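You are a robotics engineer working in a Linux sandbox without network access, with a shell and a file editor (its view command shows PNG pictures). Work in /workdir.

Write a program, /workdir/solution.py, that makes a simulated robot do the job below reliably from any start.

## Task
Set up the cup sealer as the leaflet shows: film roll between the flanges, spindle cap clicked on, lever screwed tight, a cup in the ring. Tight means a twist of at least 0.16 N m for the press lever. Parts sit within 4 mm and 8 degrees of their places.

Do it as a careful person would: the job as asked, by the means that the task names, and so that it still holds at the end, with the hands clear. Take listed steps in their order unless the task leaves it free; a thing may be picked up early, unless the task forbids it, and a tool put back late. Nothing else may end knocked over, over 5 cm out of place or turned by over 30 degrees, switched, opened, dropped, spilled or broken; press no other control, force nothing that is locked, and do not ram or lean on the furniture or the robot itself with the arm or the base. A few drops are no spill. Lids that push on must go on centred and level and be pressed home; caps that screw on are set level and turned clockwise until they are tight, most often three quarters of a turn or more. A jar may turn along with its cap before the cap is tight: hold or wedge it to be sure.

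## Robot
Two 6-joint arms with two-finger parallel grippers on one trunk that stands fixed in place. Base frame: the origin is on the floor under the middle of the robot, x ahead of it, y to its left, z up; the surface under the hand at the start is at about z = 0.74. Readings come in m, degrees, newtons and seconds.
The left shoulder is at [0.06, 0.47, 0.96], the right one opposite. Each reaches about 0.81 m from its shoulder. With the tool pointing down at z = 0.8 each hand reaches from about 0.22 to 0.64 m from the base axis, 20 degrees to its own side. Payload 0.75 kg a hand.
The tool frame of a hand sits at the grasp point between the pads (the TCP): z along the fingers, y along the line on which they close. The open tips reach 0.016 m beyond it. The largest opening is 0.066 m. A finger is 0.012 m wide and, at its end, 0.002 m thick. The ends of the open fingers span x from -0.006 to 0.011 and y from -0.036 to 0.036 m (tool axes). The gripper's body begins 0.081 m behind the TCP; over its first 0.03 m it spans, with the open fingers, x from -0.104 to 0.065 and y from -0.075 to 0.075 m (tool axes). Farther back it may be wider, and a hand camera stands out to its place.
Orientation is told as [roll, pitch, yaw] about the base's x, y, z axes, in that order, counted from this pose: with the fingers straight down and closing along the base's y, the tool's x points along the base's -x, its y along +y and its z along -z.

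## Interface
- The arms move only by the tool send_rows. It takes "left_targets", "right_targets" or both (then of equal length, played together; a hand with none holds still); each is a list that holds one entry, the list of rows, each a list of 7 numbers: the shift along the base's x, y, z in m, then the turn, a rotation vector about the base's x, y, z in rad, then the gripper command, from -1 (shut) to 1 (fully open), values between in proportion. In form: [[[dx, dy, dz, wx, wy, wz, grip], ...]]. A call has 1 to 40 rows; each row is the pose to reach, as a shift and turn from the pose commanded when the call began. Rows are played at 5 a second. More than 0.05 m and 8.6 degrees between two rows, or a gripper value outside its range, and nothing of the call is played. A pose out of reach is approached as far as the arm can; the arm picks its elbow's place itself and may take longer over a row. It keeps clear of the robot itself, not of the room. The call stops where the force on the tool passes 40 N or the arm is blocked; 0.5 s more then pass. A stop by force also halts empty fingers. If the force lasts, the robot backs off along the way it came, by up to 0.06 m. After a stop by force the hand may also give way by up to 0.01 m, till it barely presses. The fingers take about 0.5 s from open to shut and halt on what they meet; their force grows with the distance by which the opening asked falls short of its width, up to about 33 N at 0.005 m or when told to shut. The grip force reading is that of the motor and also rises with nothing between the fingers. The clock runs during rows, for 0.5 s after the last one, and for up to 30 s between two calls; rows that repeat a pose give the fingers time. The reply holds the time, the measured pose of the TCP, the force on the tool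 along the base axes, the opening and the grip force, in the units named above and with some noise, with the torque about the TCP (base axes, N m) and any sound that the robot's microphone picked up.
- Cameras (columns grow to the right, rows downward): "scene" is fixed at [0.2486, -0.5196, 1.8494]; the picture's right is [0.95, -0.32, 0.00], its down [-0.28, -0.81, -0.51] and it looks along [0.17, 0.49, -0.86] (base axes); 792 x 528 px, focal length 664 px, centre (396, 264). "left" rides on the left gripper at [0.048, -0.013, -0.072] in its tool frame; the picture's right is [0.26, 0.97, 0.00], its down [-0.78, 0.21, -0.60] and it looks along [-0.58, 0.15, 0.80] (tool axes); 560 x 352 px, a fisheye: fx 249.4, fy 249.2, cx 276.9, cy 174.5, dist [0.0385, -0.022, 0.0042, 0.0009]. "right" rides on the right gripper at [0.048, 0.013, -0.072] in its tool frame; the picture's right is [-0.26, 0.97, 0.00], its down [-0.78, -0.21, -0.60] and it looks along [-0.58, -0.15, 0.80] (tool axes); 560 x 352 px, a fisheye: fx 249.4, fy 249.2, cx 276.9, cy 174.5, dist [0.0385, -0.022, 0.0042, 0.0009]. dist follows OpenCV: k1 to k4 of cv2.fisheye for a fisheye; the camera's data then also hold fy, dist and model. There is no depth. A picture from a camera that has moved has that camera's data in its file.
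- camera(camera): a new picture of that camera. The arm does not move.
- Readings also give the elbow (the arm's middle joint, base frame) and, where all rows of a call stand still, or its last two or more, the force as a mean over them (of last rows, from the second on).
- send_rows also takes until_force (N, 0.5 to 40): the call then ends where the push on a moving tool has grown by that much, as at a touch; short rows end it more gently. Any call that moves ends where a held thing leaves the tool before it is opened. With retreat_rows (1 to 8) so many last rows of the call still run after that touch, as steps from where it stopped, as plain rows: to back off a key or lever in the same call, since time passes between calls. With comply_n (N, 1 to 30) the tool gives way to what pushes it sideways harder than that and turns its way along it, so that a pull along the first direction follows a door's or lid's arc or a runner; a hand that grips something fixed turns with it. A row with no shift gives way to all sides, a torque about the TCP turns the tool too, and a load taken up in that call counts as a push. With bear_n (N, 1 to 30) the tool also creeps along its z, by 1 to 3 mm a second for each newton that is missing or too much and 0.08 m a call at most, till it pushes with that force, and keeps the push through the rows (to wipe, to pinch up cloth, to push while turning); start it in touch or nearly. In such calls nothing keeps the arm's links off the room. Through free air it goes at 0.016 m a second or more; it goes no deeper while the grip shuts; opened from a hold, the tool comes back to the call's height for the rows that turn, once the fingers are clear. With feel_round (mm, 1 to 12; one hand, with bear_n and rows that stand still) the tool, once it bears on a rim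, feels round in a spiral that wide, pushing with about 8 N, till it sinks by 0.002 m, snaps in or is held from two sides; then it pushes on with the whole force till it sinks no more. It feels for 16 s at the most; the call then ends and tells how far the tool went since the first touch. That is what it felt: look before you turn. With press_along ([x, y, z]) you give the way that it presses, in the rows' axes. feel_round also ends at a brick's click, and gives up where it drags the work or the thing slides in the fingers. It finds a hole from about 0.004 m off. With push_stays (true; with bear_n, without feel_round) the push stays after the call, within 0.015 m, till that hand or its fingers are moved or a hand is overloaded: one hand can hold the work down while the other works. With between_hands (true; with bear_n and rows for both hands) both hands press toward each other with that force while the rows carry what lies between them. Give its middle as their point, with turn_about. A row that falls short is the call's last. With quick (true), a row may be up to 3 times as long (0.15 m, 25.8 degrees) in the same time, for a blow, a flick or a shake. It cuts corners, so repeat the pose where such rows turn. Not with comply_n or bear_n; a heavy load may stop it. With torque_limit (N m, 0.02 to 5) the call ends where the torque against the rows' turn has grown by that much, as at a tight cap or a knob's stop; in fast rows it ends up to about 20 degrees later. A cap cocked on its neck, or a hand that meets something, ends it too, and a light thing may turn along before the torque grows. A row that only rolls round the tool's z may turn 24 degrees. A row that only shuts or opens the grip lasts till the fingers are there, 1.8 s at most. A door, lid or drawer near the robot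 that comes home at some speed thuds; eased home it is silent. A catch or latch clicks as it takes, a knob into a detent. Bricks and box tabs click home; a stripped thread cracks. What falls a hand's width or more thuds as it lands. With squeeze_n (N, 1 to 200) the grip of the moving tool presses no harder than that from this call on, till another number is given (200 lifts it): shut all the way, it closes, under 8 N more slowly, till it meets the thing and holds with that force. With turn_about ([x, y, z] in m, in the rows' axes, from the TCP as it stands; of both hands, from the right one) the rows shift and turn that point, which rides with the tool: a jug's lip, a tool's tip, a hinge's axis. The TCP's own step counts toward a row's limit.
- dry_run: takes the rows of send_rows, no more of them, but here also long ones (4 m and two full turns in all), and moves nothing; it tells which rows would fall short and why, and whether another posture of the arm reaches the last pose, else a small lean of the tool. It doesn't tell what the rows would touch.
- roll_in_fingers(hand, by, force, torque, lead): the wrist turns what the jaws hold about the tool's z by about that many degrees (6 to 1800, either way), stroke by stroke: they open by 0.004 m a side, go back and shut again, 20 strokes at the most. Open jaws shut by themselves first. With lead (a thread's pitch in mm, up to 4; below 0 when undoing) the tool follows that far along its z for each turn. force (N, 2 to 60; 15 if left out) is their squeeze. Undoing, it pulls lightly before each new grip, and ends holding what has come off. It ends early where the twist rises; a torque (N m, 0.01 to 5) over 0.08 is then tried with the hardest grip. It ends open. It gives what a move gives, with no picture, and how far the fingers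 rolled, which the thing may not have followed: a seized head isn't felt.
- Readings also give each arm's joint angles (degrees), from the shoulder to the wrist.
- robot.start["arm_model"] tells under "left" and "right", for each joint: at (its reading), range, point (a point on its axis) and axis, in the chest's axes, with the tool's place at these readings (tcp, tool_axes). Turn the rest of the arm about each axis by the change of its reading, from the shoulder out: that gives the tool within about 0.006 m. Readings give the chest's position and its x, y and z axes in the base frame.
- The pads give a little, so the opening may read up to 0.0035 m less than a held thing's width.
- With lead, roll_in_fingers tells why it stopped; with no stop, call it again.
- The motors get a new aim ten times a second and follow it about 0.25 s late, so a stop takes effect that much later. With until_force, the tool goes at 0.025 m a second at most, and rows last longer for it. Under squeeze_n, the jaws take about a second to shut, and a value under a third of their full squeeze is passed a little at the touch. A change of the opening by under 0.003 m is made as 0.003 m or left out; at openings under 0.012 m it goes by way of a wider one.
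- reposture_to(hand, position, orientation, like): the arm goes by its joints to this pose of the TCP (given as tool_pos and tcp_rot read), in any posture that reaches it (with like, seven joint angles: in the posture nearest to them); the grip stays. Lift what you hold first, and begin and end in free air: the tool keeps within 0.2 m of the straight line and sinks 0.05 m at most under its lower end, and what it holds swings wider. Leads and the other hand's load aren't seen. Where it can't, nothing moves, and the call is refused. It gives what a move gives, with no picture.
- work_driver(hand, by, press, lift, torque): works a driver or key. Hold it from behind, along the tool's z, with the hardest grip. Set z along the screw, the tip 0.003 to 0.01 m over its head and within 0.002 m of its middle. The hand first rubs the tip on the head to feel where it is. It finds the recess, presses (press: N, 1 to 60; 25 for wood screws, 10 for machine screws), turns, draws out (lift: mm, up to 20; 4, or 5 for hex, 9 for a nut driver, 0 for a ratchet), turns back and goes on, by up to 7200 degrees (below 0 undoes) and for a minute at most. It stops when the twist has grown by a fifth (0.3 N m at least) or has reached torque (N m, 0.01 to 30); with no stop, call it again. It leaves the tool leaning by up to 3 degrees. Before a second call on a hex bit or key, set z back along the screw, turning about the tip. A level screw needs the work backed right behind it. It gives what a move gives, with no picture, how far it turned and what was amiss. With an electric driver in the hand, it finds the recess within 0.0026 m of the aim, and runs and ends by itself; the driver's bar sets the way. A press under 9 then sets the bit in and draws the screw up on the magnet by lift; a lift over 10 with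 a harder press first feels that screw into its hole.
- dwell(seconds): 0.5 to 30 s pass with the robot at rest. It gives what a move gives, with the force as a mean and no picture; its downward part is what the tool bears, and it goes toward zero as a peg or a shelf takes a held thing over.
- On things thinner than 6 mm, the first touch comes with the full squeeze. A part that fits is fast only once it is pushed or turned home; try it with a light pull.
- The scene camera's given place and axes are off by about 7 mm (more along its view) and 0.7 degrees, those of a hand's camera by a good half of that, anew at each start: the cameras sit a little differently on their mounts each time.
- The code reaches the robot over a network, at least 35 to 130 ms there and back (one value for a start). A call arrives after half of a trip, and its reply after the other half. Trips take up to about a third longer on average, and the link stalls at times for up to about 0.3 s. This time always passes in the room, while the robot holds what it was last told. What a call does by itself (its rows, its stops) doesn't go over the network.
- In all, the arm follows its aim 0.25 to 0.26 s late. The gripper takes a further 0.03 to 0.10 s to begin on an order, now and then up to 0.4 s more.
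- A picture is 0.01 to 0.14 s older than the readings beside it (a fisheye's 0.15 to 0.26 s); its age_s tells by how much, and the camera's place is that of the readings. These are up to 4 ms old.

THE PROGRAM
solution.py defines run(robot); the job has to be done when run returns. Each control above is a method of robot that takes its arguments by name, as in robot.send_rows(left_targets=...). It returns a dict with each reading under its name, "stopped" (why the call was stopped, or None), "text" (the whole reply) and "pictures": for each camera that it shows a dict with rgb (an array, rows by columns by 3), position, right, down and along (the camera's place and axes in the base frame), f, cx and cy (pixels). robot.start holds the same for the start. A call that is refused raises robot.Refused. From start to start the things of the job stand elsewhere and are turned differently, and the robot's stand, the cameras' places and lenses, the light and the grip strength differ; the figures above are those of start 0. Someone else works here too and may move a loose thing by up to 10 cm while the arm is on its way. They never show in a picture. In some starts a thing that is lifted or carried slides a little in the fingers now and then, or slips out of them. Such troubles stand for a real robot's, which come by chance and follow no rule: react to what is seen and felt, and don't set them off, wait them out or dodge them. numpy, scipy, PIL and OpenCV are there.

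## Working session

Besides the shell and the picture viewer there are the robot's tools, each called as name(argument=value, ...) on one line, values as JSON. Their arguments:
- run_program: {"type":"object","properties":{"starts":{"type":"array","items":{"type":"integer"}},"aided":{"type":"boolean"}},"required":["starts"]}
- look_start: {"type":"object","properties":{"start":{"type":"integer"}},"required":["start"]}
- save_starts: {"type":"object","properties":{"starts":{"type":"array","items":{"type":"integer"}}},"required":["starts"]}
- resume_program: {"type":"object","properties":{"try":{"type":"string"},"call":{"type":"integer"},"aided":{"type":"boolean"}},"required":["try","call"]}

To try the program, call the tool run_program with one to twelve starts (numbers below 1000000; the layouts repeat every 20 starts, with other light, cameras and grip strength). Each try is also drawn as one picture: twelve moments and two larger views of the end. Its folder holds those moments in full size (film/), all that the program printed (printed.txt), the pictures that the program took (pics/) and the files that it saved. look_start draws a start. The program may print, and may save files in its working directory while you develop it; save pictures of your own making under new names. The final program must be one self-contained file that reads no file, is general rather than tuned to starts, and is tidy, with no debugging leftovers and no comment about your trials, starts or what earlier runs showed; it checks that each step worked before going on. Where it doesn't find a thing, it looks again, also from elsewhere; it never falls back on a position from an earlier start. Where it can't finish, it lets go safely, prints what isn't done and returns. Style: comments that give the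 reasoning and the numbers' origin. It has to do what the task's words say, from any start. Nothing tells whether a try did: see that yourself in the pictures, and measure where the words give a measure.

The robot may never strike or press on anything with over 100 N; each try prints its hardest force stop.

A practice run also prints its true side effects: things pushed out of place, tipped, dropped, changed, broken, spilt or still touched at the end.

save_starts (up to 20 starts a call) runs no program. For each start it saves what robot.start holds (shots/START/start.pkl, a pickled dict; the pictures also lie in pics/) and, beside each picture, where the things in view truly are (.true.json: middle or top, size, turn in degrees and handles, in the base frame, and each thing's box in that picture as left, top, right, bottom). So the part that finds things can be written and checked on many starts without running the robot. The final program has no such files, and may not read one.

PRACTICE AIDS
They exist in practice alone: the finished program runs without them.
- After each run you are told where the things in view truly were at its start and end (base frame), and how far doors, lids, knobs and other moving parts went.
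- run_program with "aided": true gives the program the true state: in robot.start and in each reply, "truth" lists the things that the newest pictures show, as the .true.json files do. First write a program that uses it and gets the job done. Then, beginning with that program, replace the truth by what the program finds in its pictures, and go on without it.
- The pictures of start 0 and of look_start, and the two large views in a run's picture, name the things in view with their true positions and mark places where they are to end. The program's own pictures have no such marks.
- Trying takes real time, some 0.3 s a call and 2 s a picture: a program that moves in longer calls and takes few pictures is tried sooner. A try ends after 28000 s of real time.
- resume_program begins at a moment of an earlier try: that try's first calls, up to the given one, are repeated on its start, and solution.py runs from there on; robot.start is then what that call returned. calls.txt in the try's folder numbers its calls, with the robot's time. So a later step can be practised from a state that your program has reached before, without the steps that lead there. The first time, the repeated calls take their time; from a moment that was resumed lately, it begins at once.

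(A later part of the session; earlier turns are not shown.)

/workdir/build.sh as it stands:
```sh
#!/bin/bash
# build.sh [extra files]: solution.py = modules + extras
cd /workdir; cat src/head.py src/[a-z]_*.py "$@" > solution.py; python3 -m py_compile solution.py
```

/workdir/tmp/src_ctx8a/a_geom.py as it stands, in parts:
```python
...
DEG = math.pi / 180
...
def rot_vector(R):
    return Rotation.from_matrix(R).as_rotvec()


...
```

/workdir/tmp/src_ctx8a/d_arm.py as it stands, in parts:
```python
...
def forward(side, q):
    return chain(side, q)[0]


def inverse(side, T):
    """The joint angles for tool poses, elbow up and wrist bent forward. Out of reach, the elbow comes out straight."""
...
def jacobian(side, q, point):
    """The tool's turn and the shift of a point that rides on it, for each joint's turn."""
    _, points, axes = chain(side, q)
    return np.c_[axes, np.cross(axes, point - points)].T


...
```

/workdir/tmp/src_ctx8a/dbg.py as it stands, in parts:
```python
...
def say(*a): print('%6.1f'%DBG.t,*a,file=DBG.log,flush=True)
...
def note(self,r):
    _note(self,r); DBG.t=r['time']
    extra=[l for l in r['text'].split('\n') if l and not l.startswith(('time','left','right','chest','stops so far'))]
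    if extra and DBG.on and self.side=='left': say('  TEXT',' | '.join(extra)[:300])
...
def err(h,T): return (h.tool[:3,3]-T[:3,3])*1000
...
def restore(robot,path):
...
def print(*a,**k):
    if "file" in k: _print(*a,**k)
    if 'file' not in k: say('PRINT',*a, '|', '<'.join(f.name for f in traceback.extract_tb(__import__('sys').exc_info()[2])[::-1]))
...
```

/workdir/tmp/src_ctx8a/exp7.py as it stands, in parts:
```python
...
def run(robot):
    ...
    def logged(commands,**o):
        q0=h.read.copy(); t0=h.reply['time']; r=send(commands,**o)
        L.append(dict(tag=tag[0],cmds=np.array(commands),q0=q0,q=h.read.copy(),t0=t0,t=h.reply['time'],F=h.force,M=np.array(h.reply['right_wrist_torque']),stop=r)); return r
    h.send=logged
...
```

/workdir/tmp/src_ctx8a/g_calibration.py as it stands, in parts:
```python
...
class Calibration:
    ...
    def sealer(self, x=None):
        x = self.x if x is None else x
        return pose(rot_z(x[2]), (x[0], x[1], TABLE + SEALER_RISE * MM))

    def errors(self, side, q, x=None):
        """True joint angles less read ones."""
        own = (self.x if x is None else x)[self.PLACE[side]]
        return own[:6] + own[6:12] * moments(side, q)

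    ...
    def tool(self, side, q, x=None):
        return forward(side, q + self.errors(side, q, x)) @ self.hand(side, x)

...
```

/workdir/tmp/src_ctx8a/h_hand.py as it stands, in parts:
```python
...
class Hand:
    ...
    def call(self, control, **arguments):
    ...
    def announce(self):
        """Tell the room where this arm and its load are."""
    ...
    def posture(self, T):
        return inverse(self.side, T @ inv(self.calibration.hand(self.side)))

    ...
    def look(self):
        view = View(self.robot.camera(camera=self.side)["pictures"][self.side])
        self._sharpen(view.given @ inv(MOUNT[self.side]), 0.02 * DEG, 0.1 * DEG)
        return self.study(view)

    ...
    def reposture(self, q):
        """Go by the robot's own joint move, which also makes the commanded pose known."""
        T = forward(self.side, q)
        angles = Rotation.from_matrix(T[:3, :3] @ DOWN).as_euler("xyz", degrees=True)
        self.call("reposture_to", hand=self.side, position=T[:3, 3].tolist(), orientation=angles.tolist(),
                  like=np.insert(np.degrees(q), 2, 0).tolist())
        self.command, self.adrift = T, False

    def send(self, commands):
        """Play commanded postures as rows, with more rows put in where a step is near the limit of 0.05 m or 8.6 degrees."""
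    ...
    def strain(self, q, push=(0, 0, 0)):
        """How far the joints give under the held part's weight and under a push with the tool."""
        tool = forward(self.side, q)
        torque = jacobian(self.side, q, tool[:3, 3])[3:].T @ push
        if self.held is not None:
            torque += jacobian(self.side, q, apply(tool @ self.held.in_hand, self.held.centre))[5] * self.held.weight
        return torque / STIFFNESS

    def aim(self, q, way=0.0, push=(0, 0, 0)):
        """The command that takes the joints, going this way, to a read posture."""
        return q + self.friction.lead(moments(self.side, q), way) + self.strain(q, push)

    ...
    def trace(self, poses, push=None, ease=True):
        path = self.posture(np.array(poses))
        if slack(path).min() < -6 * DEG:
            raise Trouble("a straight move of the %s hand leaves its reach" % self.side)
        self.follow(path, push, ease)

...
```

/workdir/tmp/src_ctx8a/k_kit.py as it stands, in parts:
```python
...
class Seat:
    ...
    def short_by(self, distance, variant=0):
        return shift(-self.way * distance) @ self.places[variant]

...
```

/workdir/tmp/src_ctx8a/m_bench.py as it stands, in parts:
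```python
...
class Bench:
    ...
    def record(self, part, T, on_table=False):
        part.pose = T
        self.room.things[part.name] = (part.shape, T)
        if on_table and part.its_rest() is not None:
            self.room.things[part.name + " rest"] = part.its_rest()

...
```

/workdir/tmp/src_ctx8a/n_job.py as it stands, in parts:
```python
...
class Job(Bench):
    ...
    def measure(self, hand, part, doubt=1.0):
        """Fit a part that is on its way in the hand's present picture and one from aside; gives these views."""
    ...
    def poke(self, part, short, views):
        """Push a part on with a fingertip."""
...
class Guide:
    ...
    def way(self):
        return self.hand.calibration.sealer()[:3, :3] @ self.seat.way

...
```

View /workdir/runs/030_start0/film.png

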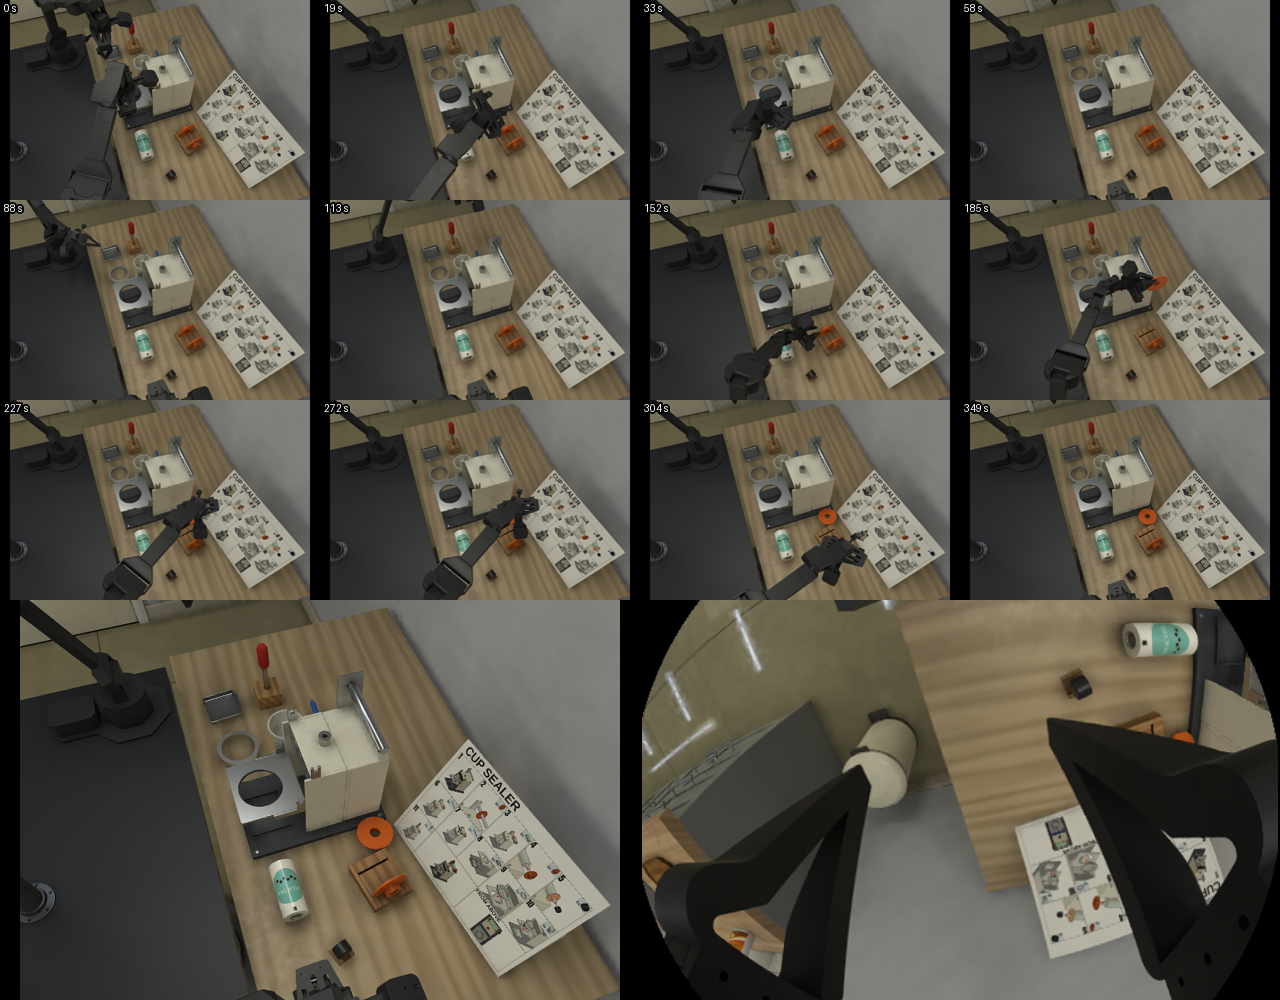

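```bash
cd /workdir && grep -l -E "left the tool|thud|slipped" runs/*/log.txt runs/*/printed.txt 2>/dev/null; echo; grep -E "left the tool|thud|slipped|not where|not in the fingers" runs/*/log.txt | cut -c1-200; echo; ls runs | tr '\n' ' '
```

```text
runs/028_start10/log.txt
runs/028_start15/log.txt
runs/030_start0/log.txt

runs/027_start10/log.txt: 760.3 PRINT pan: the pan is not where it was | close_fit<pick<bring<install
runs/027_start5/log.txt: 309.5 PRINT pan: the pan is not where it was | close_fit<pick<bring<install
runs/027_start9/log.txt: 603.1 PRINT lever: the lever is not where it was | close_fit<pick<bring<install
runs/028_start10/log.txt: 545.1   TEXT heard: thud
runs/028_start10/log.txt: 548.0   TEXT heard: thud, thud, thud
runs/028_start15/log.txt: 542.0   TEXT heard: thud
runs/030_start0/log.txt: 188.1   TEXT heard: thud | stopped in row 1 (right hand): the held thing left the tool; the commanded pose is now the measured one
runs/030_start0/log.txt: 188.1 PRINT inner flange: the right arm was stopped: stopped in row 1 (right hand): the held thing left the tool; the commanded pose is now the measured one | send<follow<sett

002_start1 003_start0 004_start0 005_start0 006_start0 006_start1 007_start8 008_start0 008_start2 009_start1 009_start10 009_start3 009_start4 009_start5 009_start6 009_start7 009_start8 009_start9 010_start11 010_start12 010_start13 010_start14 010_start15 010_start16 010_start17 010_start18 010_start19 011_start0 012_start0 013_start1 014_start1 015_start1 016_start2 017_start2 018_start10 018_start4 018_start7 018_start9 019_start4 020_start4 021_start4 022_start4 023_start4 024_start4 025_start4 026_start4 027_start0 027_start1 027_start10 027_start12 027_start3 027_start5 027_start7 027_start9 028_start0 028_start1 028_start10 028_start13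 028_start15 028_start17 028_start2 028_start3 029_start10 030_start0 030_start10 030_start3 030_start4 030_start5 030_start6 030_start7 030_start8 
```

```bash
cd /workdir && awk '/===== cap/{f=1} f' runs/030_start7/log.txt | sed -n '18,75p' | cut -c1-180; tail -5 runs/030_start7/calls.txt | cut -c1-200
```

```text
 609.1   travel l [ 30.  24.  60.  48.  36. 148.] err [-0.   1.  -0.6 -0.7  0.1  0.6]
 616.9   travel l [ -0. -24.  96.  -0. 108.  -0.] err [ 0.1  0.   0.   0.4  0.2 -0.6]
 616.9   fit f035 check_hold<watch share 0.73 (0.69) support 127 z [-0.1 -0.1 -0.1  0.4  0.3 -0.2] sealer - - 0.72/181
 619.7   line r err [ 0.1 -0.7  0.5] F [3.8 1.3 1.1] q [ 30.  35.  53.  26.  43. -85.]
 619.7   settle 0.6 [ 0.1 -0.7  0.5]
 622.7   line r err [-0.  -0.3  0.9] F [3.4 2.3 1. ] q [ 32.  38.  49.  23.  44. -82.]
 622.7  enter True depth 9.6
 624.4   line r err [ 0.4 -0.9  0.4] F [-5.5 -6.5 -3.2] q [ 32.  39.  47.  22.  44. -81.]
 637.7  slide to 0.0: short -0.0
 639.1   grip 35.7 force 32.9
 640.5   grip 49.0 force 0.0
 643.4   line r err [ 0.6 -0.5 -4.6] F [ 0.2 -0.6 -1.8] q [ 30.  27.  62.  26.  42. -85.]
 648.4   travel r [  40.   26.   56.  -13.   46. -162.] err [ 0.1  0.2  0.  -0.6 -0.2  0.7]
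 648.4   fit f036 fit<measure share 0.73 (0.68) support 99 z [ 0.9  0.  -0.1 -0.2 -0.3  0.1] sealer 0.63/52 0.70/238
 648.4 MEASURE cap short 2.0 aside 0.2 tilt 3.7
 648.4 poke cap right merit 1.20 rating 1.20 short 2 end 0 [0.1 1.  0. ] [0.1 1.  0. ]
 648.4 poke cap left merit -9.00 rating -0.59 short 2 end 0 [ 0.4  0.9 -0.1] [ 0.4  0.9 -0.1]
 652.1   grip 0.0 force 23.3
 665.1   travel r [13. 45. 63. 98. 73. 90.] err [-0.2 -0.  -0.7  0.2  0.5 -0.2]
 665.1   fit f037 fit<close_fit share 0.76 (0.84) support 142 z [ 0.2 -0.   0.2  0.1  0.1 -0.5] sealer 0.63/52 0.70/238 0.69/61
 668.9   line r err [-0.4  0.6  2.7] F [4.4 1.6 0.4] q [19. 50. 51. 97. 66. 95.]
 670.3   settle 1.2 [ 0.5  0.3 -1. ]
 695.2   TEXT stopped in row 8 (right hand): the arm was blocked (hand on something outside); the commanded pose is now the measured one
 695.2 PRINT cap: the right arm was stopped: stopped in row 8 (right hand): the arm was blocked (hand on something outside); the commanded pose is now the measured one | send<follo
 698.2   line r err [-0.2  2.  -5. ] F [ 3.6  1.  -0.8] q [14. 46. 62. 98. 72. 89.]
 705.0   travel r [ 30.  27.  54.  26.  48. 125.] err [-0.  -0.4  0.6 -0.1 -0.3 -0.2]
 705.0   fit f038 fit<measure share 0.76 (0.69) support 84 z [-0.4  0.  -0.1  0.1 -0.1 -0.2] sealer 0.70/69 0.75/239
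 705.0 MEASURE cap short 2.0 aside 2.5 tilt 1.7
 709.7   travel r [ 16.  35.  64.  81.  55. 143.] err [-0.1 -0.3  0.3  0.3  0.1 -0.7]
 709.7   fit f039 fit<measure share 0.76 (0.82) support 74 z [-0.1  0.   0.  -0.  -0.   0.3] sealer 0.75/256 0.70/320
 709.7 MEASURE cap short 2.1 aside 1.5 tilt 1.4
 709.7 poke cap right merit 1.20 rating 1.20 short 2 end 0 [0.1 1.  0. ] [0.1 1.  0. ]
 709.7 poke cap left merit -9.00 rating -0.59 short 2 end 0 [ 0.4  0.9 -0.1] [ 0.4  0.9 -0.1]
 713.1   grip 0.0 force 26.0
 716.0   travel r [ 13.  44.  63.  97.  72. 112.] err [ 0.1  0.2 -0.6 -0.2 -0.1  0.3]
 716.0   fit f040 fit<close_fit share 0.79 (0.84) support 134 z [ 0.1 -0.   0.1 -0.1  0.  -0.2] sealer 0.75/256 0.70/320 0.73/90
 719.5   line r err [-0.7 -1.   3.5] F [-5.7 -2.4 -2.2] q [ 19.  49.  52.  96.  66. 117.]
 723.2   settle 5.3 [-0.2  0.3  5.3]
 748.0   TEXT stopped in row 8 (right hand): the arm was blocked (hand on something outside); the commanded pose is now the measured one
 748.0 PRINT cap: the right arm was stopped: stopped in row 8 (right hand): the arm was blocked (hand on something outside); the commanded pose is now the measured one | send<follo
 751.0   line r err [-0.7  0.2 -6.4] F [ 7.3  1.5 -0.4] q [ 14.  45.  62.  98.  72. 112.]
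 757.7   travel r [ 30.  27.  55.  26.  48. 125.] err [ 0.1 -0.5  0.1 -0.3 -0.3  0.7]
 757.7   fit f041 fit<measure share 0.76 (0.67) support 72 z [-0.1  0.  -0.3  0.1  0.  -0.2] sealer 0.73/99 0.74/242
 757.7 MEASURE cap short 2.0 aside 2.7 tilt 2.5
 762.4   travel r [ 16.  35.  64.  81.  55. 143.] err [-0.3  0.1 -0.4  0.4  0.2 -0.5]
 762.4   fit f042 fit<measure share 0.76 (0.81) support 70 z [-0.2  0.   0.3  0.   0.   0.5] sealer 0.74/226 0.70/316
 762.4 MEASURE cap short 1.9 aside 1.5 tilt 1.4
 762.4 poke cap right merit 1.20 rating 1.20 short 2 end 0 [0.1 1.  0. ] [0.1 1.  0. ]
 762.4 poke cap left merit -9.00 rating -0.59 short 2 end 0 [ 0.4  0.9 -0.1] [ 0.4  0.9 -0.1]
 765.8   grip 0.0 force 26.0
 768.4   travel r [ 13.  45.  62.  97.  73. 119.] err [ 0.1 -0.1  0.2  0.  -0.1 -0. ]
 768.4   fit f043 fit<close_fit share 0.79 (0.85) support 110 z [-0.1  0.   0.  -0.1  0.  -0.4] sealer 0.74/226 0.70/316 0.76/108
 772.1   line r err [ 0.3 -0.6  1.8] F [-8.5 -3.  -0.6] q [ 19.  50.  52.  97.  66. 123.]
 775.0   settle 0.6 [ 0.1 -0.5  0.2]
 799.9   TEXT stopped in row 8 (right hand): the arm was blocked (hand on something outside); the commanded pose is now the measured one
 799.9 PRINT cap: the right arm was stopped: stopped in row 8 (right hand): the arm was blocked (hand on something outside); the commanded pose is now the measured one | send<follo
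 802.8   line r err [-0.7  2.6 -6.5] F [ 9.2  2.8 -1.1] q [ 14.  46.  61.  97.  72. 119.]
 809.5   travel r [ 30.  27.  54.  26.  48. 125.] err [-0.  -0.4 -0.  -0.5 -0.3  0.8]
392 997.3 s send_rows
393 999.4 s send_rows
394 1002.2 s send_rows
395 1009.7 s send_rows
396 1010.6 s reposture_to
```

```bash
cd /workdir && grep -n -E " (64[0-9]|66[0-9]|67[0-9]|68[0-9]|69[0-9])\.[0-9] s" runs/030_start7/calls.txt | cut -c1-80; grep SNAP runs/030_start7/log.txt | cut -c1-60; for s in 3 10; do awk '/===== cap/{f=1} /===== roller/{f=0} f' runs/030_start$s/log.txt | grep -E "settle|grip|TEXT|MEASURE" | cut -c1-100 | tail -22; done
```

```text
227:227 640.5 s send_rows
228:228 643.4 s send_rows
229:229 643.5 s camera
230:230 648.4 s send_rows
231:231 648.5 s camera
233:233 661.1 s send_rows
234:234 665.1 s send_rows
235:235 665.3 s camera
236:236 668.9 s send_rows
237:237 670.3 s send_rows
238:238 672.6 s send_rows
239:239 674.8 s send_rows
240:240 677.1 s send_rows
241:241 679.3 s send_rows
242:242 681.5 s send_rows
243:243 683.8 s send_rows
244:244 686.0 s send_rows
245:245 688.3 s send_rows
246:246 690.7 s send_rows
247:247 693.1 s send_rows
248:248 695.2 s send_rows
249:249 698.2 s send_rows
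250:250 698.3 s camera
 124.4 SNAP inner flange call 41 wall 124 cpu 16 rss 228 MB 
 343.0 SNAP film roll call 117 wall 325 cpu 29 rss 254 MB re
 478.0 SNAP outer flange call 166 wall 458 cpu 36 rss 266 MB
 560.3 SNAP cap call 197 wall 549 cpu 41 rss 290 MB repostur
 506.6   settle 1.1 [1.  0.2 0.5]
 511.1   settle 1.1 [ 0.1 -0.1  1.1]
 512.9   grip 36.3 force 22.8
 553.0   settle 0.5 [-0.2  1.2  0.3]
 572.6   grip 35.9 force 22.1
 574.0   grip 48.8 force 0.0
 585.4 MEASURE cap short 1.9 aside 0.6 tilt 3.8
 588.9   grip 0.0 force 16.1
 604.8   settle 1.2 [-0.5  0.3  1. ]
 629.4   TEXT stopped in row 8 (right hand): the arm was blocked (hand on something outside); the co
 641.9 MEASURE cap short 1.6 aside 1.8 tilt 2.4
 647.7 MEASURE cap short 1.6 aside 0.6 tilt 0.9
 650.8   grip 0.0 force 18.1
 659.5   settle 0.9 [-0.1  0.1  0. ]
 672.8   TEXT heard: snap
 683.6 MEASURE cap short -0.6 aside 1.4 tilt 2.2
 741.8   TEXT stopped in row 8 (right hand): the arm was blocked (hand on something outside); the co
 755.5 MEASURE cap short 0.9 aside 1.1 tilt 3.9
 763.2 MEASURE cap short 0.7 aside 0.3 tilt 3.1
 766.4   grip 0.0 force 20.5
 781.6   settle 1.1 [ 0.4 -0.8  0.3]
 806.3   TEXT stopped in row 9 (right hand): the arm was blocked (hand on something outside); the co
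 815.5 MEASURE cap short 0.7 aside 1.1 tilt 2.5
 821.6 MEASURE cap short 0.8 aside 0.8 tilt 2.0
 825.0   grip 0.0 force 20.2
 831.4   settle 0.5 [-0.4 -0.   0.2]
 856.0   TEXT stopped in row 8 (right hand): the arm was blocked (hand on something outside); the co
 870.3 MEASURE cap short 0.8 aside 0.9 tilt 3.8
 878.2 MEASURE cap short 0.8 aside 0.6 tilt 2.9
 881.6   grip 0.0 force 19.3
 898.1   settle 0.4 [ 0.3 -0.1  0. ]
 922.6   TEXT stopped in row 8 (right hand): the arm was blocked (hand on something outside); the co
 931.2 MEASURE cap short 0.3 aside 1.7 tilt 2.3
 937.8 MEASURE cap short 0.6 aside 0.7 tilt 1.7
 941.4   grip 0.0 force 18.6
 949.0   settle 1.2 [0.3 0.  1.2]
 971.6   TEXT heard: snap
 985.6 MEASURE cap short -0.3 aside 0.5 tilt 3.6
```

```bash
cd /workdir && cat > src/try1.py <<'EOF'
def again(robot,path):
    b=restore(robot,path)
    for h in b.hands: h.note(robot.start); h.held=None; h.grip=round(h.opening,3); h.announce()
    for h in b.hands: h.reposture(h.aim(h.read))
    return b
def press_home(hand, part, tool, way, most):
    def shot(tag):
        v=hand.look(); Image.fromarray(v.rgb[::-1,::-1]).save('x_%s.png'%tag)
        say(tag,'err',err(hand,tool),'rot',rot_vector(hand.tool[:3,:3]@tool[:3,:3].T)/DEG,'F',hand.force,'T',np.array(hand.reply['right_wrist_torque'])*10,'cmd',(hand.command[:3,3]-forward(hand.side,hand.read)[:3,3])*1000,hand.sounds)
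    shot('a')
    for force in range(6, most + 1, 3):
        try: hand.trace([tool] * 5, force * way)
        finally: shot('f%02d'%force)
        if hand.sounds: part.fastened=True; break
def run(robot):
    b=again(robot,'030_start7/cap'); part=b.P['cap']
    b.record(part,b.calibration.sealer()@part.seat.short_by(0.002))
    hand=b.hands[0]; views=b.measure(hand,part)
    try: b.poke(part,0.002,views)
    except Trouble as t: print(t)
EOF
./build.sh src/dbg.py src/try1.py
```

```text
(no output)
```

resume_program(try="030_start7", call=228)

```text
start 7: the program ran to its end; ended at 702 s after 34 calls; force stops 0; side effects: none; picture: runs/031_start7/film.png
truly, at the start (base frame, m): orange flange middle [0.551, -0.196, 0.788], turned 110.0 degrees; orange flange middle [0.579, -0.274, 0.788], turned 110.0 degrees; film roll middle [0.433, -0.2, 0.776], turned -170.0 degrees; steel roller middle [0.688, 0.29, 0.766], turned 115.0 degrees; blue winder middle [0.578, 0.26, 0.766], turned 172.0 degrees; drip pan middle [0.323, 0.47, 0.756], turned -173.0 degrees; cup ring middle [0.332, 0.28, 0.75], turned -111.0 degrees; plastic cup middle [0.485, 0.29, 0.792], turned -86.0 degrees; spindle cap middle [0.377, -0.316, 0.768], turned -116.0 degrees; press lever middle [0.459, 0.5, 0.753], turned -110.0 degrees; roll rest middle [0.434, -0.2, 0.746], turned -80.0 degrees; cap rest middle [0.377, -0.315, 0.746], turned -116.0 degrees
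truly, at the end (base frame, m): orange flange middle [0.615, 0.119, 1.054], turned -180.0 degrees; orange flange middle [0.615, -0.032, 1.054], turned 0.0 degrees; film roll middle [0.615, 0.044, 1.054], turned 0.0 degrees; steel roller middle [0.688, 0.29, 0.766], turned 115.0 degrees; blue winder middle [0.578, 0.26, 0.766], turned 172.0 degrees; drip pan middle [0.323, 0.47, 0.756], turned -173.0 degrees; cup ring middle [0.332, 0.28, 0.75], turned -111.0 degrees; plastic cup middle [0.485, 0.29, 0.792], turned -86.0 degrees; spindle cap middle [0.615, -0.056, 1.055], turned 0.0 degrees; press lever middle [0.459, 0.5, 0.753], turned -110.0 degrees; flange rest middle [0.565, -0.235, 0.753], turned -70.0 degrees; leaflet middle [0.824, -0.245, 0.873], turned -80.0 degrees; roll rest middle [0.433, -0.2, 0.746], turned -80.0 degrees; lever block middle [0.49, 0.43, 0.765], turned -90.0 degrees
```

```bash
cd /workdir && cut -c1-200 runs/031_start7/log.txt
```

```text
 650.1   travel r [  40.   25.   56.  -13.   46. -162.] err [-0.  -0.1  0.7 -0.5 -0.6  0.5]
 650.1   fit f001 fit<measure share 0.75 (0.70) support 98 z [ 1.1  0.  -0.3 -0.  -0.   0. ] sealer 0.63/53 0.71/256
 650.1 MEASURE cap short 2.1 aside 0.2 tilt 3.4
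 650.1 poke cap right merit 1.20 rating 1.20 short 2 end 0 [0.1 1.  0. ] [0.1 1.  0. ]
 650.1 poke cap left merit -9.00 rating -0.59 short 2 end 0 [ 0.4  0.9 -0.1] [ 0.4  0.9 -0.1]
 653.3   grip 0.0 force 23.2
 666.5   travel r [ 13.  44.  62.  96.  72. 125.] err [-0.2 -0.3  0.3  0.4 -0.1 -0.8]
 666.5   fit f002 fit<close_fit share 0.75 (0.80) support 136 z [ 0.3  0.  -0.1  0.1  0.1 -0.5] sealer 0.63/53 0.71/256 0.75/120
 670.1   line r err [ 0.5 -0.1  4.2] F [ 1.7  0.2 -1.7] q [ 19.  50.  50.  96.  66. 130.]
 673.4   settle 1.0 [-0.2 -0.1  1. ]
 675.6 a err [ 0.2 -2.3  2.5] rot [ 0.2 -0.1 -0. ] F [-8.5 -5.7 -0.7] T [0.2 0.2 0.3] cmd [-5.1  4.5 20.7] []
 678.2 f06 err [-0.2 -1.9  2.2] rot [ 0.4  0.  -0.1] F [ 9.9 -5.9  3.1] T [-0.5 -0.2  0.8] cmd [-12.8  15.7  19. ] []
 680.7 f09 err [-0.7 -1.6  1.1] rot [ 0.4  0.1 -0.1] F [  4.9 -10.6   1.4] T [ 0.6 -0.2 -0.1] cmd [-17.2  22.1  18.7] []
 683.3 f12 err [-0.8 -1.3  2.5] rot [-0.3 -0.2  0.1] F [-11.5 -19.3  -1. ] T [-0.8  0.1 -1.4] cmd [-22.   28.5  16. ] []
 685.8 f15 err [-1.  -0.9  1.5] rot [ 0.1 -0.4 -0. ] F [ -1.2 -19.4   0.4] T [ 0.4 -0.2  0. ] cmd [-26.9  34.9  15.9] []
 688.4 f18 err [-1.6 -0.9  1.3] rot [ 0.3 -0.   0.1] F [  3.9 -15.5   1.8] T [ 0.4  0.5 -2.6] cmd [-31.6  41.6  14.8] []
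 690.9 f21 err [-0.7 -0.8  2.4] rot [-0.4 -0.2  0.4] F [-12.  -26.1  -1.1] T [-0.6  0.  -1.6] cmd [-37.6  48.   12.4] []
 693.4 f24 err [-0.6 -1.   2.5] rot [-0.3 -0.5  0.3] F [  4.4 -21.1   1.9] T [-1.7 -0.1 -1.3] cmd [-43.   54.8  11.1] []
 696.2 f27 err [-1.6 -0.6  0.4] rot [0.4 0.2 0.3] F [ -1.6 -24.3   2.9] T [ 1.  -0.1 -1.4] cmd [-47.7  60.9  12. ] []
 699.0 f30 err [-2.1 -0.7  0.3] rot [1.1 0.4 0. ] F [  7.9 -21.1   4.3] T [ 1.8  0.4 -2.7] cmd [-52.8  67.5  10.9] []
 701.3   TEXT heard: snap | stopped in row 8 (right hand): the arm was blocked (hand on something outside); the commanded pose is now the measured one
 701.3 f33 err [ 0.4 -0.8  2.1] rot [-0.4 -0.4  0.4] F [2.  0.8 0.1] T [0.  0.2 1.1] cmd [-3.3  0.2 24.2] ['snap']
 701.3 PRINT the right arm was stopped: stopped in row 8 (right hand): the arm was blocked (hand on something outside); the commanded pose is now the measured one | send<follow<trace<press_home<poke<r
```

```bash
cd /workdir && cat > src/try1.py <<'EOF'
def again(robot,path):
    b=restore(robot,path)
    for h in b.hands: h.note(robot.start); h.held=None; h.grip=round(h.opening,3); h.announce()
    for h in b.hands: h.reposture(h.aim(h.read))
    return b
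def press_home(hand, part, tool, way, most):
    def shot(tag):
        say(tag,'err',err(hand,tool),'rot',rot_vector(hand.tool[:3,:3]@tool[:3,:3].T)/DEG,'F',hand.force,'T',np.array(hand.reply['right_wrist_torque'])*10,'cmd',(hand.command[:3,3]-forward(hand.side,hand.read)[:3,3])*1000,hand.sounds)
    shot('a')
    q=hand.posture(tool); q=q-hand.calibration.errors(hand.side,q)
    for force,hold in ((24,3),(30,3),(34,1),(34,3),(38,1),(38,3),(42,1),(42,3),(46,1)):
        try: hand.send([hand.aim(q,0,f*way) for f in [*np.linspace(5,force,6),*[force]*hold,*np.linspace(force,5,4)[1:]]])
        except Trouble as t: print(t)
        shot('f%02d %d'%(force,hold))
    hand.send([hand.aim(q,0,3*way)]*2)
    for n in (20,30,30):
        hand.call('send_rows',right_targets=[[[0,0,0,0,0,0,-1]]*15],bear_n=n,press_along=way.tolist())
        shot('bear %d'%n); say(hand.reply['text'])
def run(robot):
    b=again(robot,'030_start7/cap'); part=b.P['cap']
    b.record(part,b.calibration.sealer()@part.seat.short_by(0.002))
    hand=b.hands[0]; views=b.measure(hand,part)
    try: b.poke(part,0.002,views)
    except Trouble as t: print(t)
EOF
./build.sh src/dbg.py src/try1.py
```

```text
(no output)
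```

resume_program(try="030_start7", call=228)

```text
start 7: the program ran to its end; ended at 707 s after 28 calls; force stops 1, the hardest at 40 N; side effects: sealer lock is still touched; picture: runs/032_start7/film.png
truly, at the start (base frame, m): orange flange middle [0.551, -0.196, 0.788], turned 110.0 degrees; orange flange middle [0.579, -0.274, 0.788], turned 110.0 degrees; film roll middle [0.433, -0.2, 0.776], turned -170.0 degrees; steel roller middle [0.688, 0.29, 0.766], turned 115.0 degrees; blue winder middle [0.578, 0.26, 0.766], turned 172.0 degrees; drip pan middle [0.323, 0.47, 0.756], turned -173.0 degrees; cup ring middle [0.332, 0.28, 0.75], turned -111.0 degrees; plastic cup middle [0.485, 0.29, 0.792], turned -86.0 degrees; spindle cap middle [0.377, -0.316, 0.768], turned -116.0 degrees; press lever middle [0.459, 0.5, 0.753], turned -110.0 degrees; roll rest middle [0.434, -0.2, 0.746], turned -80.0 degrees; cap rest middle [0.377, -0.315, 0.746], turned -116.0 degrees
truly, at the end (base frame, m): orange flange middle [0.615, 0.119, 1.054], turned -180.0 degrees; orange flange middle [0.615, -0.031, 1.054], turned 1.0 degrees; film roll middle [0.615, 0.044, 1.054], turned 0.0 degrees; steel roller middle [0.688, 0.29, 0.766], turned 115.0 degrees; blue winder middle [0.578, 0.26, 0.766], turned 172.0 degrees; drip pan middle [0.323, 0.47, 0.756], turned -173.0 degrees; cup ring middle [0.332, 0.28, 0.75], turned -111.0 degrees; plastic cup middle [0.485, 0.29, 0.792], turned -86.0 degrees; spindle cap middle [0.615, -0.057, 1.055], turned 1.0 degrees; press lever middle [0.459, 0.5, 0.753], turned -110.0 degrees; leaflet middle [0.824, -0.245, 0.873], turned -80.0 degrees; flange rest middle [0.565, -0.235, 0.753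], turned -70.0 degrees; roll rest middle [0.433, -0.2, 0.746], turned -80.0 degrees; lever block middle [0.49, 0.43, 0.765], turned -90.0 degrees
```

```bash
cd /workdir && grep -v -E "^(left|chest|right_(joint|elbow|open|fing|tcp))" runs/032_start7/log.txt | cut -c1-250 | tail -n +9
```

```text
 669.9   line r err [ 0.4 -0.3  3.2] F [-6.  -2.1 -2.3] q [ 19.  50.  51.  96.  66. 130.]
 672.8   settle 1.3 [ 0.6 -0.2 -0.9]
 675.0 a err [ 0.9 -2.1  2. ] rot [ 0.1 -0.3  0. ] F [ 4.2 -1.9  0.8] T [-0.7 -0.4  0.5] cmd [-5.9  4.2 19.2] []
 678.1 f24 3 err [ 0.6 -1.8  1.9] rot [ 0.2  0.  -0. ] F [ -7.1 -10.4  -1. ] T [-0.3  0.1  0.3] cmd [-12.   13.2  17.7] []
 680.6   TEXT stopped in row 10 (right hand): the arm was blocked (hand on something outside); the commanded pose is now the measured one
 680.6 PRINT the right arm was stopped: stopped in row 10 (right hand): the arm was blocked (hand on something outside); the commanded pose is now the measured one | send<press_home
 680.6 f30 3 err [ 1.2 -3.   1.2] rot [ 0.3  0.1 -0.1] F [1.3 0.7 0. ] T [ 0.4  0.3 -0.7] cmd [-3.5 -0.3 21.6] []
 682.8   TEXT stopped in row 8 (right hand): the arm was blocked (hand on something outside); the commanded pose is now the measured one
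 682.8 PRINT the right arm was stopped: stopped in row 8 (right hand): the arm was blocked (hand on something outside); the commanded pose is now the measured one | send<press_home
 682.8 f34 1 err [ 2.  -2.8  0.1] rot [-0.1 -0.2  0.1] F [5.2 0.9 0.4] T [ 0.4 -0.1 -0.3] cmd [-3.5 -0.3 21.7] []
 685.0   TEXT stopped in row 8 (right hand): the arm was blocked (hand on something outside); the commanded pose is now the measured one
 685.0 PRINT the right arm was stopped: stopped in row 8 (right hand): the arm was blocked (hand on something outside); the commanded pose is now the measured one | send<press_home
 685.0 f34 3 err [ 1.8 -2.9 -3.2] rot [ 0.4  0.5 -0.2] F [4.1 0.3 0.8] T [ 0.   0.3 -0.6] cmd [-3.4 -0.2 21.7] []
 687.0   TEXT stopped in row 8 (right hand): the arm was blocked (hand on something outside); the commanded pose is now the measured one
 687.0 PRINT the right arm was stopped: stopped in row 8 (right hand): the arm was blocked (hand on something outside); the commanded pose is now the measured one | send<press_home
 687.0 f38 1 err [ 1.8 -2.8 -3.2] rot [-0.   0.4 -0. ] F [ 4.3  0.5 -0.3] T [ 0.   0.3 -0.7] cmd [-3.4 -0.2 21.7] []
 689.1   TEXT stopped in row 8 (right hand): the arm was blocked (hand on something outside); the commanded pose is now the measured one
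 689.1 PRINT the right arm was stopped: stopped in row 8 (right hand): the arm was blocked (hand on something outside); the commanded pose is now the measured one | send<press_home
 689.1 f38 3 err [ 2.2 -2.8 -3. ] rot [-0.4  0.1  0.1] F [6.  0.7 0.6] T [ 0.1  0.2 -0.1] cmd [-3.4 -0.2 21.7] []
 691.1   TEXT stopped in row 7 (right hand): the arm was blocked (hand on something outside); the commanded pose is now the measured one
 691.1 PRINT the right arm was stopped: stopped in row 7 (right hand): the arm was blocked (hand on something outside); the commanded pose is now the measured one | send<press_home
 691.1 f42 1 err [ 1.7 -2.6 -4.5] rot [ 0.3  0.5 -0.1] F [4.6 2.  0.7] T [-1.   0.1  0.3] cmd [-3.4 -0.2 21.7] []
 693.1   TEXT stopped in row 7 (right hand): the arm was blocked (hand on something outside); the commanded pose is now the measured one
 693.1 PRINT the right arm was stopped: stopped in row 7 (right hand): the arm was blocked (hand on something outside); the commanded pose is now the measured one | send<press_home
 693.1 f42 3 err [ 1.7 -2.6 -5.8] rot [ 0.3  0.7 -0.1] F [5.1 1.5 0.5] T [-0.3  0.  -0.7] cmd [-3.3 -0.2 21.7] []
 695.0   TEXT stopped in row 7 (right hand): the arm was blocked (hand on something outside); the commanded pose is now the measured one
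 695.0 PRINT the right arm was stopped: stopped in row 7 (right hand): the arm was blocked (hand on something outside); the commanded pose is now the measured one | send<press_home
 695.0 f46 1 err [ 1.1 -2.8 -6.3] rot [ 0.3  0.4 -0. ] F [1.8 0.  0.2] T [ 0.5  0.3 -0.1] cmd [-3.3 -0.2 21.7] []
 699.7 bear 20 err [ 8.5 -0.3 -1.1] rot [-1.  -0.2 -0.9] F [-18.6 -24.   -4.6] T [-0.8  0.   3.5] cmd [-16.5   7.   21.5] []
 699.7 time: 699.7
right_tool_pos: [0.6264, -0.0934, 1.0576]
right_ft_force: [-18.6, -24.0, -4.6]
right_mean force: [-19.8, -23.27, -4.46]
right_wrist_torque: [-0.08, 0.0, 0.35]
right joints allow a turn about the tool's z of: [40.0, -310.0]
stops so far: 8
 701.7   TEXT stopped in row 8 (right hand): the force on the tool passed its limit at 40 N (the readings are from after the stop); the commanded pose is now the measured one
 701.7 bear 30 err [21.6 -2.   0.5] rot [-0.9 -0.3 -2.9] F [7.8 0.5 1. ] T [-0.4  0.3 -1. ] cmd [-29.3   8.9  20. ] []
 701.7 time: 701.7
right_tool_pos: [0.6393, -0.0952, 1.0592]
right_ft_force: [7.8, 0.5, 1.0]
right_mean force: [-23.18, -29.16, -4.23]
right_wrist_torque: [-0.04, 0.03, -0.1]
right joints allow a turn about the tool's z of: [30.0, -310.0]
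stops so far: 9, the hardest at 40 N
stopped in row 8 (right hand): the force on the tool passed its limit at 40 N (the readings are from after the stop); the commanded pose is now the measured one
 704.8 bear 30 err [36.7 39.9 24.7] rot [ 0.8 -1.5 -5.9] F [ -1.6 -13.8   6.9] T [-2.1  1.2  5.3] cmd [-43.8 -33.1  -3.4] []
 704.8 time: 704.8
right_tool_pos: [0.6539, -0.0532, 1.0826]
right_ft_force: [-1.6, -13.8, 6.9]
right_mean force: [-6.81, -9.93, 2.67]
right_wrist_torque: [-0.21, 0.12, 0.53]
right hand out of reach, approached as far as the arm can: row 12 (row 12: the arm is stretched; short by 0.0 m and 0.0 degrees)
right joints allow a turn about the tool's z of: [10.0, 0.0]
stops so far: 9, the hardest at 40 N
 705.6   line r err [36.8 45.  24.7] F [ -0.3 -14.1   7.3] q [ 23.  67.  14.  86.  56. 151.]
 706.5   line r err [ 43.8 105.5  22.1] F [  5.5 -12.2   8.6] q [ 23.  68.  13.  86.  55. 152.]
```

```bash
cd /workdir && python3 - <<'EOF'
s=open('src/try1.py').read()
a=s.index("    for force,hold in"); b=s.index("def run(")
s=s[:a]+'''    for force in (6,12,18,22,25,28,31,34,37,40,43):
        try: hand.send([hand.aim(q,0,force*way)])
        except Trouble as t: print(t); break
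        finally:
            shot('f%02d'%force); say('   waist torque %.1f'%(jacobian(hand.side,hand.read,forward(hand.side,hand.read)[:3,3]).T@np.r_[hand.reply['right_wrist_torque'],hand.force])[0])
    hand.send([hand.aim(q,0,f*way) for f in (25,10,0)])
'''+s[b:]
open('src/try1.py','w').write(s)
EOF
./build.sh src/dbg.py src/try1.py
```

```text
(no output)
```

resume_program(try="030_start7", call=228)

```text
start 7: the program ran to its end; ended at 686 s after 23 calls; force stops 0; side effects: none; picture: runs/033_start7/film.png
truly, at the start (base frame, m): orange flange middle [0.551, -0.196, 0.788], turned 110.0 degrees; orange flange middle [0.579, -0.274, 0.788], turned 110.0 degrees; film roll middle [0.433, -0.2, 0.776], turned -170.0 degrees; steel roller middle [0.688, 0.29, 0.766], turned 115.0 degrees; blue winder middle [0.578, 0.26, 0.766], turned 172.0 degrees; drip pan middle [0.323, 0.47, 0.756], turned -173.0 degrees; cup ring middle [0.332, 0.28, 0.75], turned -111.0 degrees; plastic cup middle [0.485, 0.29, 0.792], turned -86.0 degrees; spindle cap middle [0.377, -0.316, 0.768], turned -116.0 degrees; press lever middle [0.459, 0.5, 0.753], turned -110.0 degrees; roll rest middle [0.434, -0.2, 0.746], turned -80.0 degrees; cap rest middle [0.377, -0.315, 0.746], turned -116.0 degrees
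truly, at the end (base frame, m): orange flange middle [0.615, 0.119, 1.054], turned -180.0 degrees; orange flange middle [0.615, -0.032, 1.054], turned 0.0 degrees; film roll middle [0.615, 0.044, 1.054], turned 0.0 degrees; steel roller middle [0.688, 0.29, 0.766], turned 115.0 degrees; blue winder middle [0.578, 0.26, 0.766], turned 172.0 degrees; drip pan middle [0.323, 0.47, 0.756], turned -173.0 degrees; cup ring middle [0.332, 0.28, 0.75], turned -111.0 degrees; plastic cup middle [0.485, 0.29, 0.792], turned -86.0 degrees; spindle cap middle [0.615, -0.058, 1.054], turned 4.0 degrees; press lever middle [0.459, 0.5, 0.753], turned -110.0 degrees; flange rest middle [0.565, -0.235, 0.753], turned -70.0 degrees; leaflet middle [0.824, -0.245, 0.873], turned -80.0 degrees; roll rest middle [0.433, -0.2, 0.746], turned -80.0 degrees; cap rest middle [0.376, -0.315, 0.746], turned -116.0 degrees; lever block middle [0.49, 0.43, 0.765], turned -90.0 degrees
```

```bash
cd /workdir && cut -c1-200 runs/033_start7/log.txt | tail -n +9
```

```text
 670.0   line r err [0.2 0.1 4. ] F [ 1.9  0.3 -1.7] q [ 19.  50.  51.  97.  66. 116.]
 671.4   settle 0.8 [-0.4  0.3  0.5]
 673.6 a err [ 0.6 -1.9  4. ] rot [ 0.  -0.3 -0.2] F [ 5.6 -1.8  1.7] T [-1.2 -0.1 -1.1] cmd [-5.6  3.7 18.1] []
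 674.5 f06 err [ 0.3 -1.8  3.8] rot [ 0.2 -0.4 -0.2] F [ 3.8 -7.1  1.1] T [-0.9 -0.2  0.4] cmd [-13.4  15.2  16.2] []
 674.5    waist torque -5.4
 675.3 f12 err [-0.  -1.6  3.8] rot [ 0.1 -0.2 -0.1] F [ -6.2 -17.7   0.1] T [ 0.6 -0.2 -0.6] cmd [-23.1  28.6  13.6] []
 675.3    waist torque -7.6
 676.1 f18 err [-0.3 -1.5  3.3] rot [ 0.3 -0.6 -0.1] F [  4.3 -17.7   3.3] T [-0.5 -0.3 -0.7] cmd [-33.2  42.   11.5] []
 676.1    waist torque -11.6
 677.0 f22 err [-0.7 -1.4  3.6] rot [ 0.3 -0.5 -0.1] F [  4.9 -20.2   1.8] T [-1.1 -0.1 -1.7] cmd [-40.   50.8   9.6] []
 677.0    waist torque -13.3
 677.8 f25 err [-0.7 -1.5  3.3] rot [ 0.6 -0.4 -0.1] F [  4.7 -20.6   4.3] T [ 1.1 -0.4 -0.5] cmd [-45.4  57.4   8.6] []
 677.8    waist torque -13.3
 678.6 f28 err [-1.2 -1.2  2.8] rot [ 0.6 -0.5 -0.1] F [  1.3 -22.4   4. ] T [ 0.6  0.  -2.8] cmd [-50.5  63.6   7.8] []
 678.6    waist torque -13.3
 679.4 f31 err [-1.4 -1.1  2.6] rot [ 0.5 -0.5  0. ] F [ -4.3 -25.9   1.8] T [ 0.8  0.  -0.9] cmd [-55.8  69.9   6.7] []
 679.4    waist torque -12.9
 680.2   TEXT stopped in row 1 (right hand): the arm was blocked (hand on something outside); the commanded pose is now the measured one
 680.2 PRINT the right arm was stopped: stopped in row 1 (right hand): the arm was blocked (hand on something outside); the commanded pose is now the measured one | send<press_home
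 680.2 f34 err [ 0.1 -2.5  3.4] rot [ 0.4 -0.8 -0.1] F [5.4 1.5 1.1] T [-0.7 -0.2 -0.1] cmd [-3.6 -0.6 22.4] []
 680.2    waist torque -1.2
 683.1   line r err [-3.   0.6 -8.1] F [ 8.   2.6 -0.1] q [ 19.  50.  53.  98.  66. 115.]
 686.4   line r err [-0.1  0.9 -6.9] F [-3.2 -1.  -0.5] q [ 13.  46.  62.  97.  72. 112.]
```

```bash
cd /workdir && for f in runs/0{1[6-9],2[0-9],30}_start*/log.txt; do if grep -q "===== cap" $f; then echo -n "$f: "; awk '/===== cap/{f=1} /===== roller/{f=0} f' $f | python3 -c "
import sys
t0=None;out=[];g=''
for l in sys.stdin:
    try: t=float(l.split()[0])
    except: continue
    if ' grip 3' in l and not g: g=l.split()[-1]
    if ' line ' in l or 'settle' in l: t0=t; k='line' if ' line ' in l else 'poke'
    if 'snap' in l and 'heard' in l: out.append('SNAP after %s %.0f N'%(k,3+3*round((t-t0-(2.2 if k=='poke' else 0))/2.22)))
    if 'blocked' in l and 'TEXT' in l: out.append('B')
print('grip',g,out)"; fi; done
```

```text
runs/028_start0/log.txt: grip 32.7 ['SNAP after line 12 N']
runs/028_start1/log.txt: grip 32.6 ['SNAP after line 21 N']
runs/028_start10/log.txt: grip 25.8 []
runs/028_start13/log.txt: grip 31.0 ['SNAP after line 18 N']
runs/028_start15/log.txt: grip 23.6 ['SNAP after line 15 N']
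runs/028_start17/log.txt: grip 33.0 ['SNAP after line 12 N']
runs/028_start2/log.txt: grip 29.8 ['SNAP after line 18 N']
runs/028_start3/log.txt: grip 22.9 ['SNAP after line 21 N']
runs/030_start10/log.txt: grip 26.4 ['B', 'B', 'B', 'B', 'B', 'B', 'SNAP after poke 30 N']
runs/030_start3/log.txt: grip 22.8 ['B', 'SNAP after poke 18 N']
runs/030_start4/log.txt: grip 32.8 ['SNAP after line 9 N']
runs/030_start5/log.txt: grip 29.6 ['SNAP after line 15 N']
runs/030_start6/log.txt: grip 32.6 ['SNAP after line 12 N']
runs/030_start7/log.txt: grip 32.7 ['B', 'B', 'B', 'B', 'B', 'B', 'B']
runs/030_start8/log.txt: grip 29.7 ['B', 'B', 'B', 'B', 'B', 'B', 'B']
```

```bash
cd /workdir && python3 -c "
from PIL import Image
ims=[Image.open('runs/031_start7/x_%s.png'%t).crop((170,110,400,300)).resize((690,570),Image.BICUBIC) for t in ('a','f30')]
M=Image.new('RGB',(1380,570))
for k,i in enumerate(ims): M.paste(i,(690*k,0))
M.save('tmp/m.png')"; cat src/e_models.py | sed -n 1,146p | grep -n -E "CAP|SPINDLE|TIP|def hand_shape|def hand_balls|FINGER" 
```

```text
7:SPINDLE_X, SPINDLE_Z, SPINDLE_TIP, SPINDLE_ROOT, SPINDLE_R = 129.8, 312.6, -107.4, 79.2, 11.7
36:    s.tube((SPINDLE_TIP, SPINDLE_ROOT), SPINDLE_R, at=(SPINDLE_X, SPINDLE_Z), axis=1, tag="spindle")
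47:CAP = Shape(1.5).tube((0, 26.4), 18.4).circle((0, 0, 26.4), 12.2, tag="mouth")
88:TIP = 0.016  # the fingertips reach this far beyond the TCP
89:FINGER_BALLS = 28  # so many of the hand's balls, the first ones, are those of the fingers
92:def hand_balls(side, opening):
105:def hand_shape(opening):
128:FINGER_BODIES = (
139:        for body in FINGER_BODIES:
```

View /workdir/tmp/m.png

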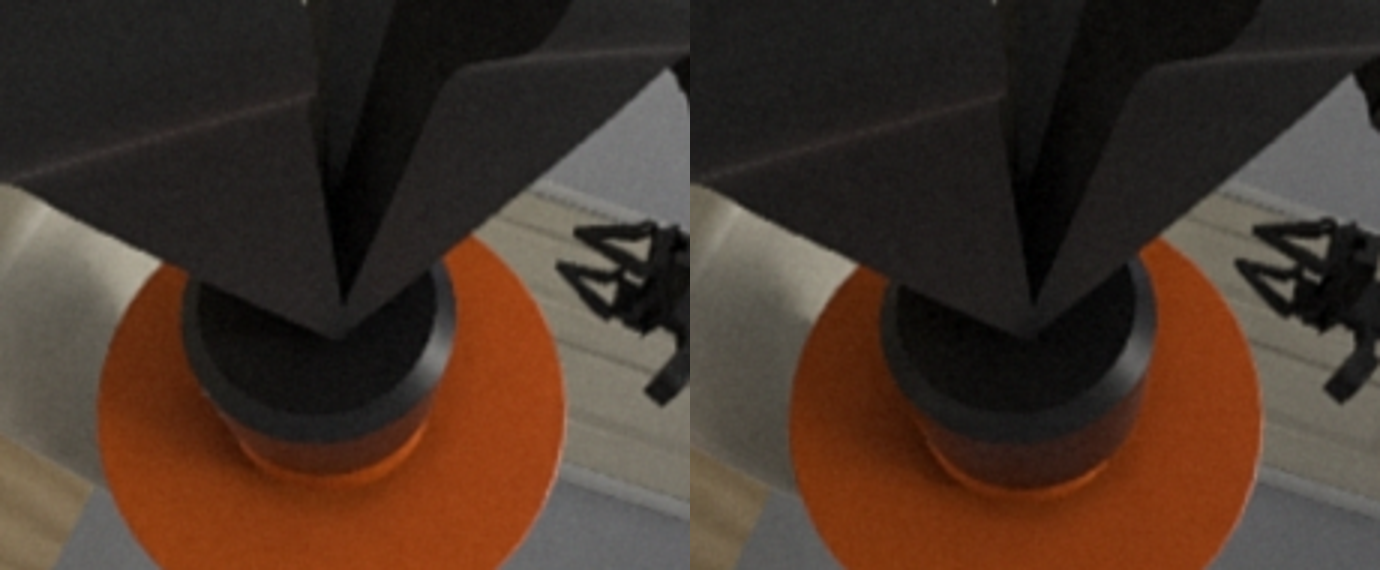

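```bash
cd /workdir && python3 - <<'EOF'
s=open('src/try1.py').read()
a=s.index("    for force in (6,"); b=s.index("def run(")
s=s[:a]+'''    base=hand.aim(q,0)
    for force in (15,21,25,29,33,37,41,45):
        a=np.arange(12)*2*math.pi/6
        pushes=[force*way+3*min(1,(11-k)/2)*np.array((math.cos(x),0,math.sin(x))) for k,x in enumerate(a)]
        try: hand.send([base+np.clip(hand.strain(q,p),-0.1,0.1) for p in pushes])
        except Trouble as t: print(t); break
        finally:
            shot('f%02d'%force); say('   torques',(jacobian(hand.side,hand.read,forward(hand.side,hand.read)[:3,3]).T@np.r_[hand.reply['right_wrist_torque'],hand.force]),'lead',(inverse(hand.side,hand.command)-hand.read)/DEG)
    hand.send([hand.aim(q,0,f*way) for f in (20,10,0)])
'''+s[b:]
open('src/try1.py','w').write(s)
EOF
./build.sh src/dbg.py src/try1.py
```

```text
(no output)
```

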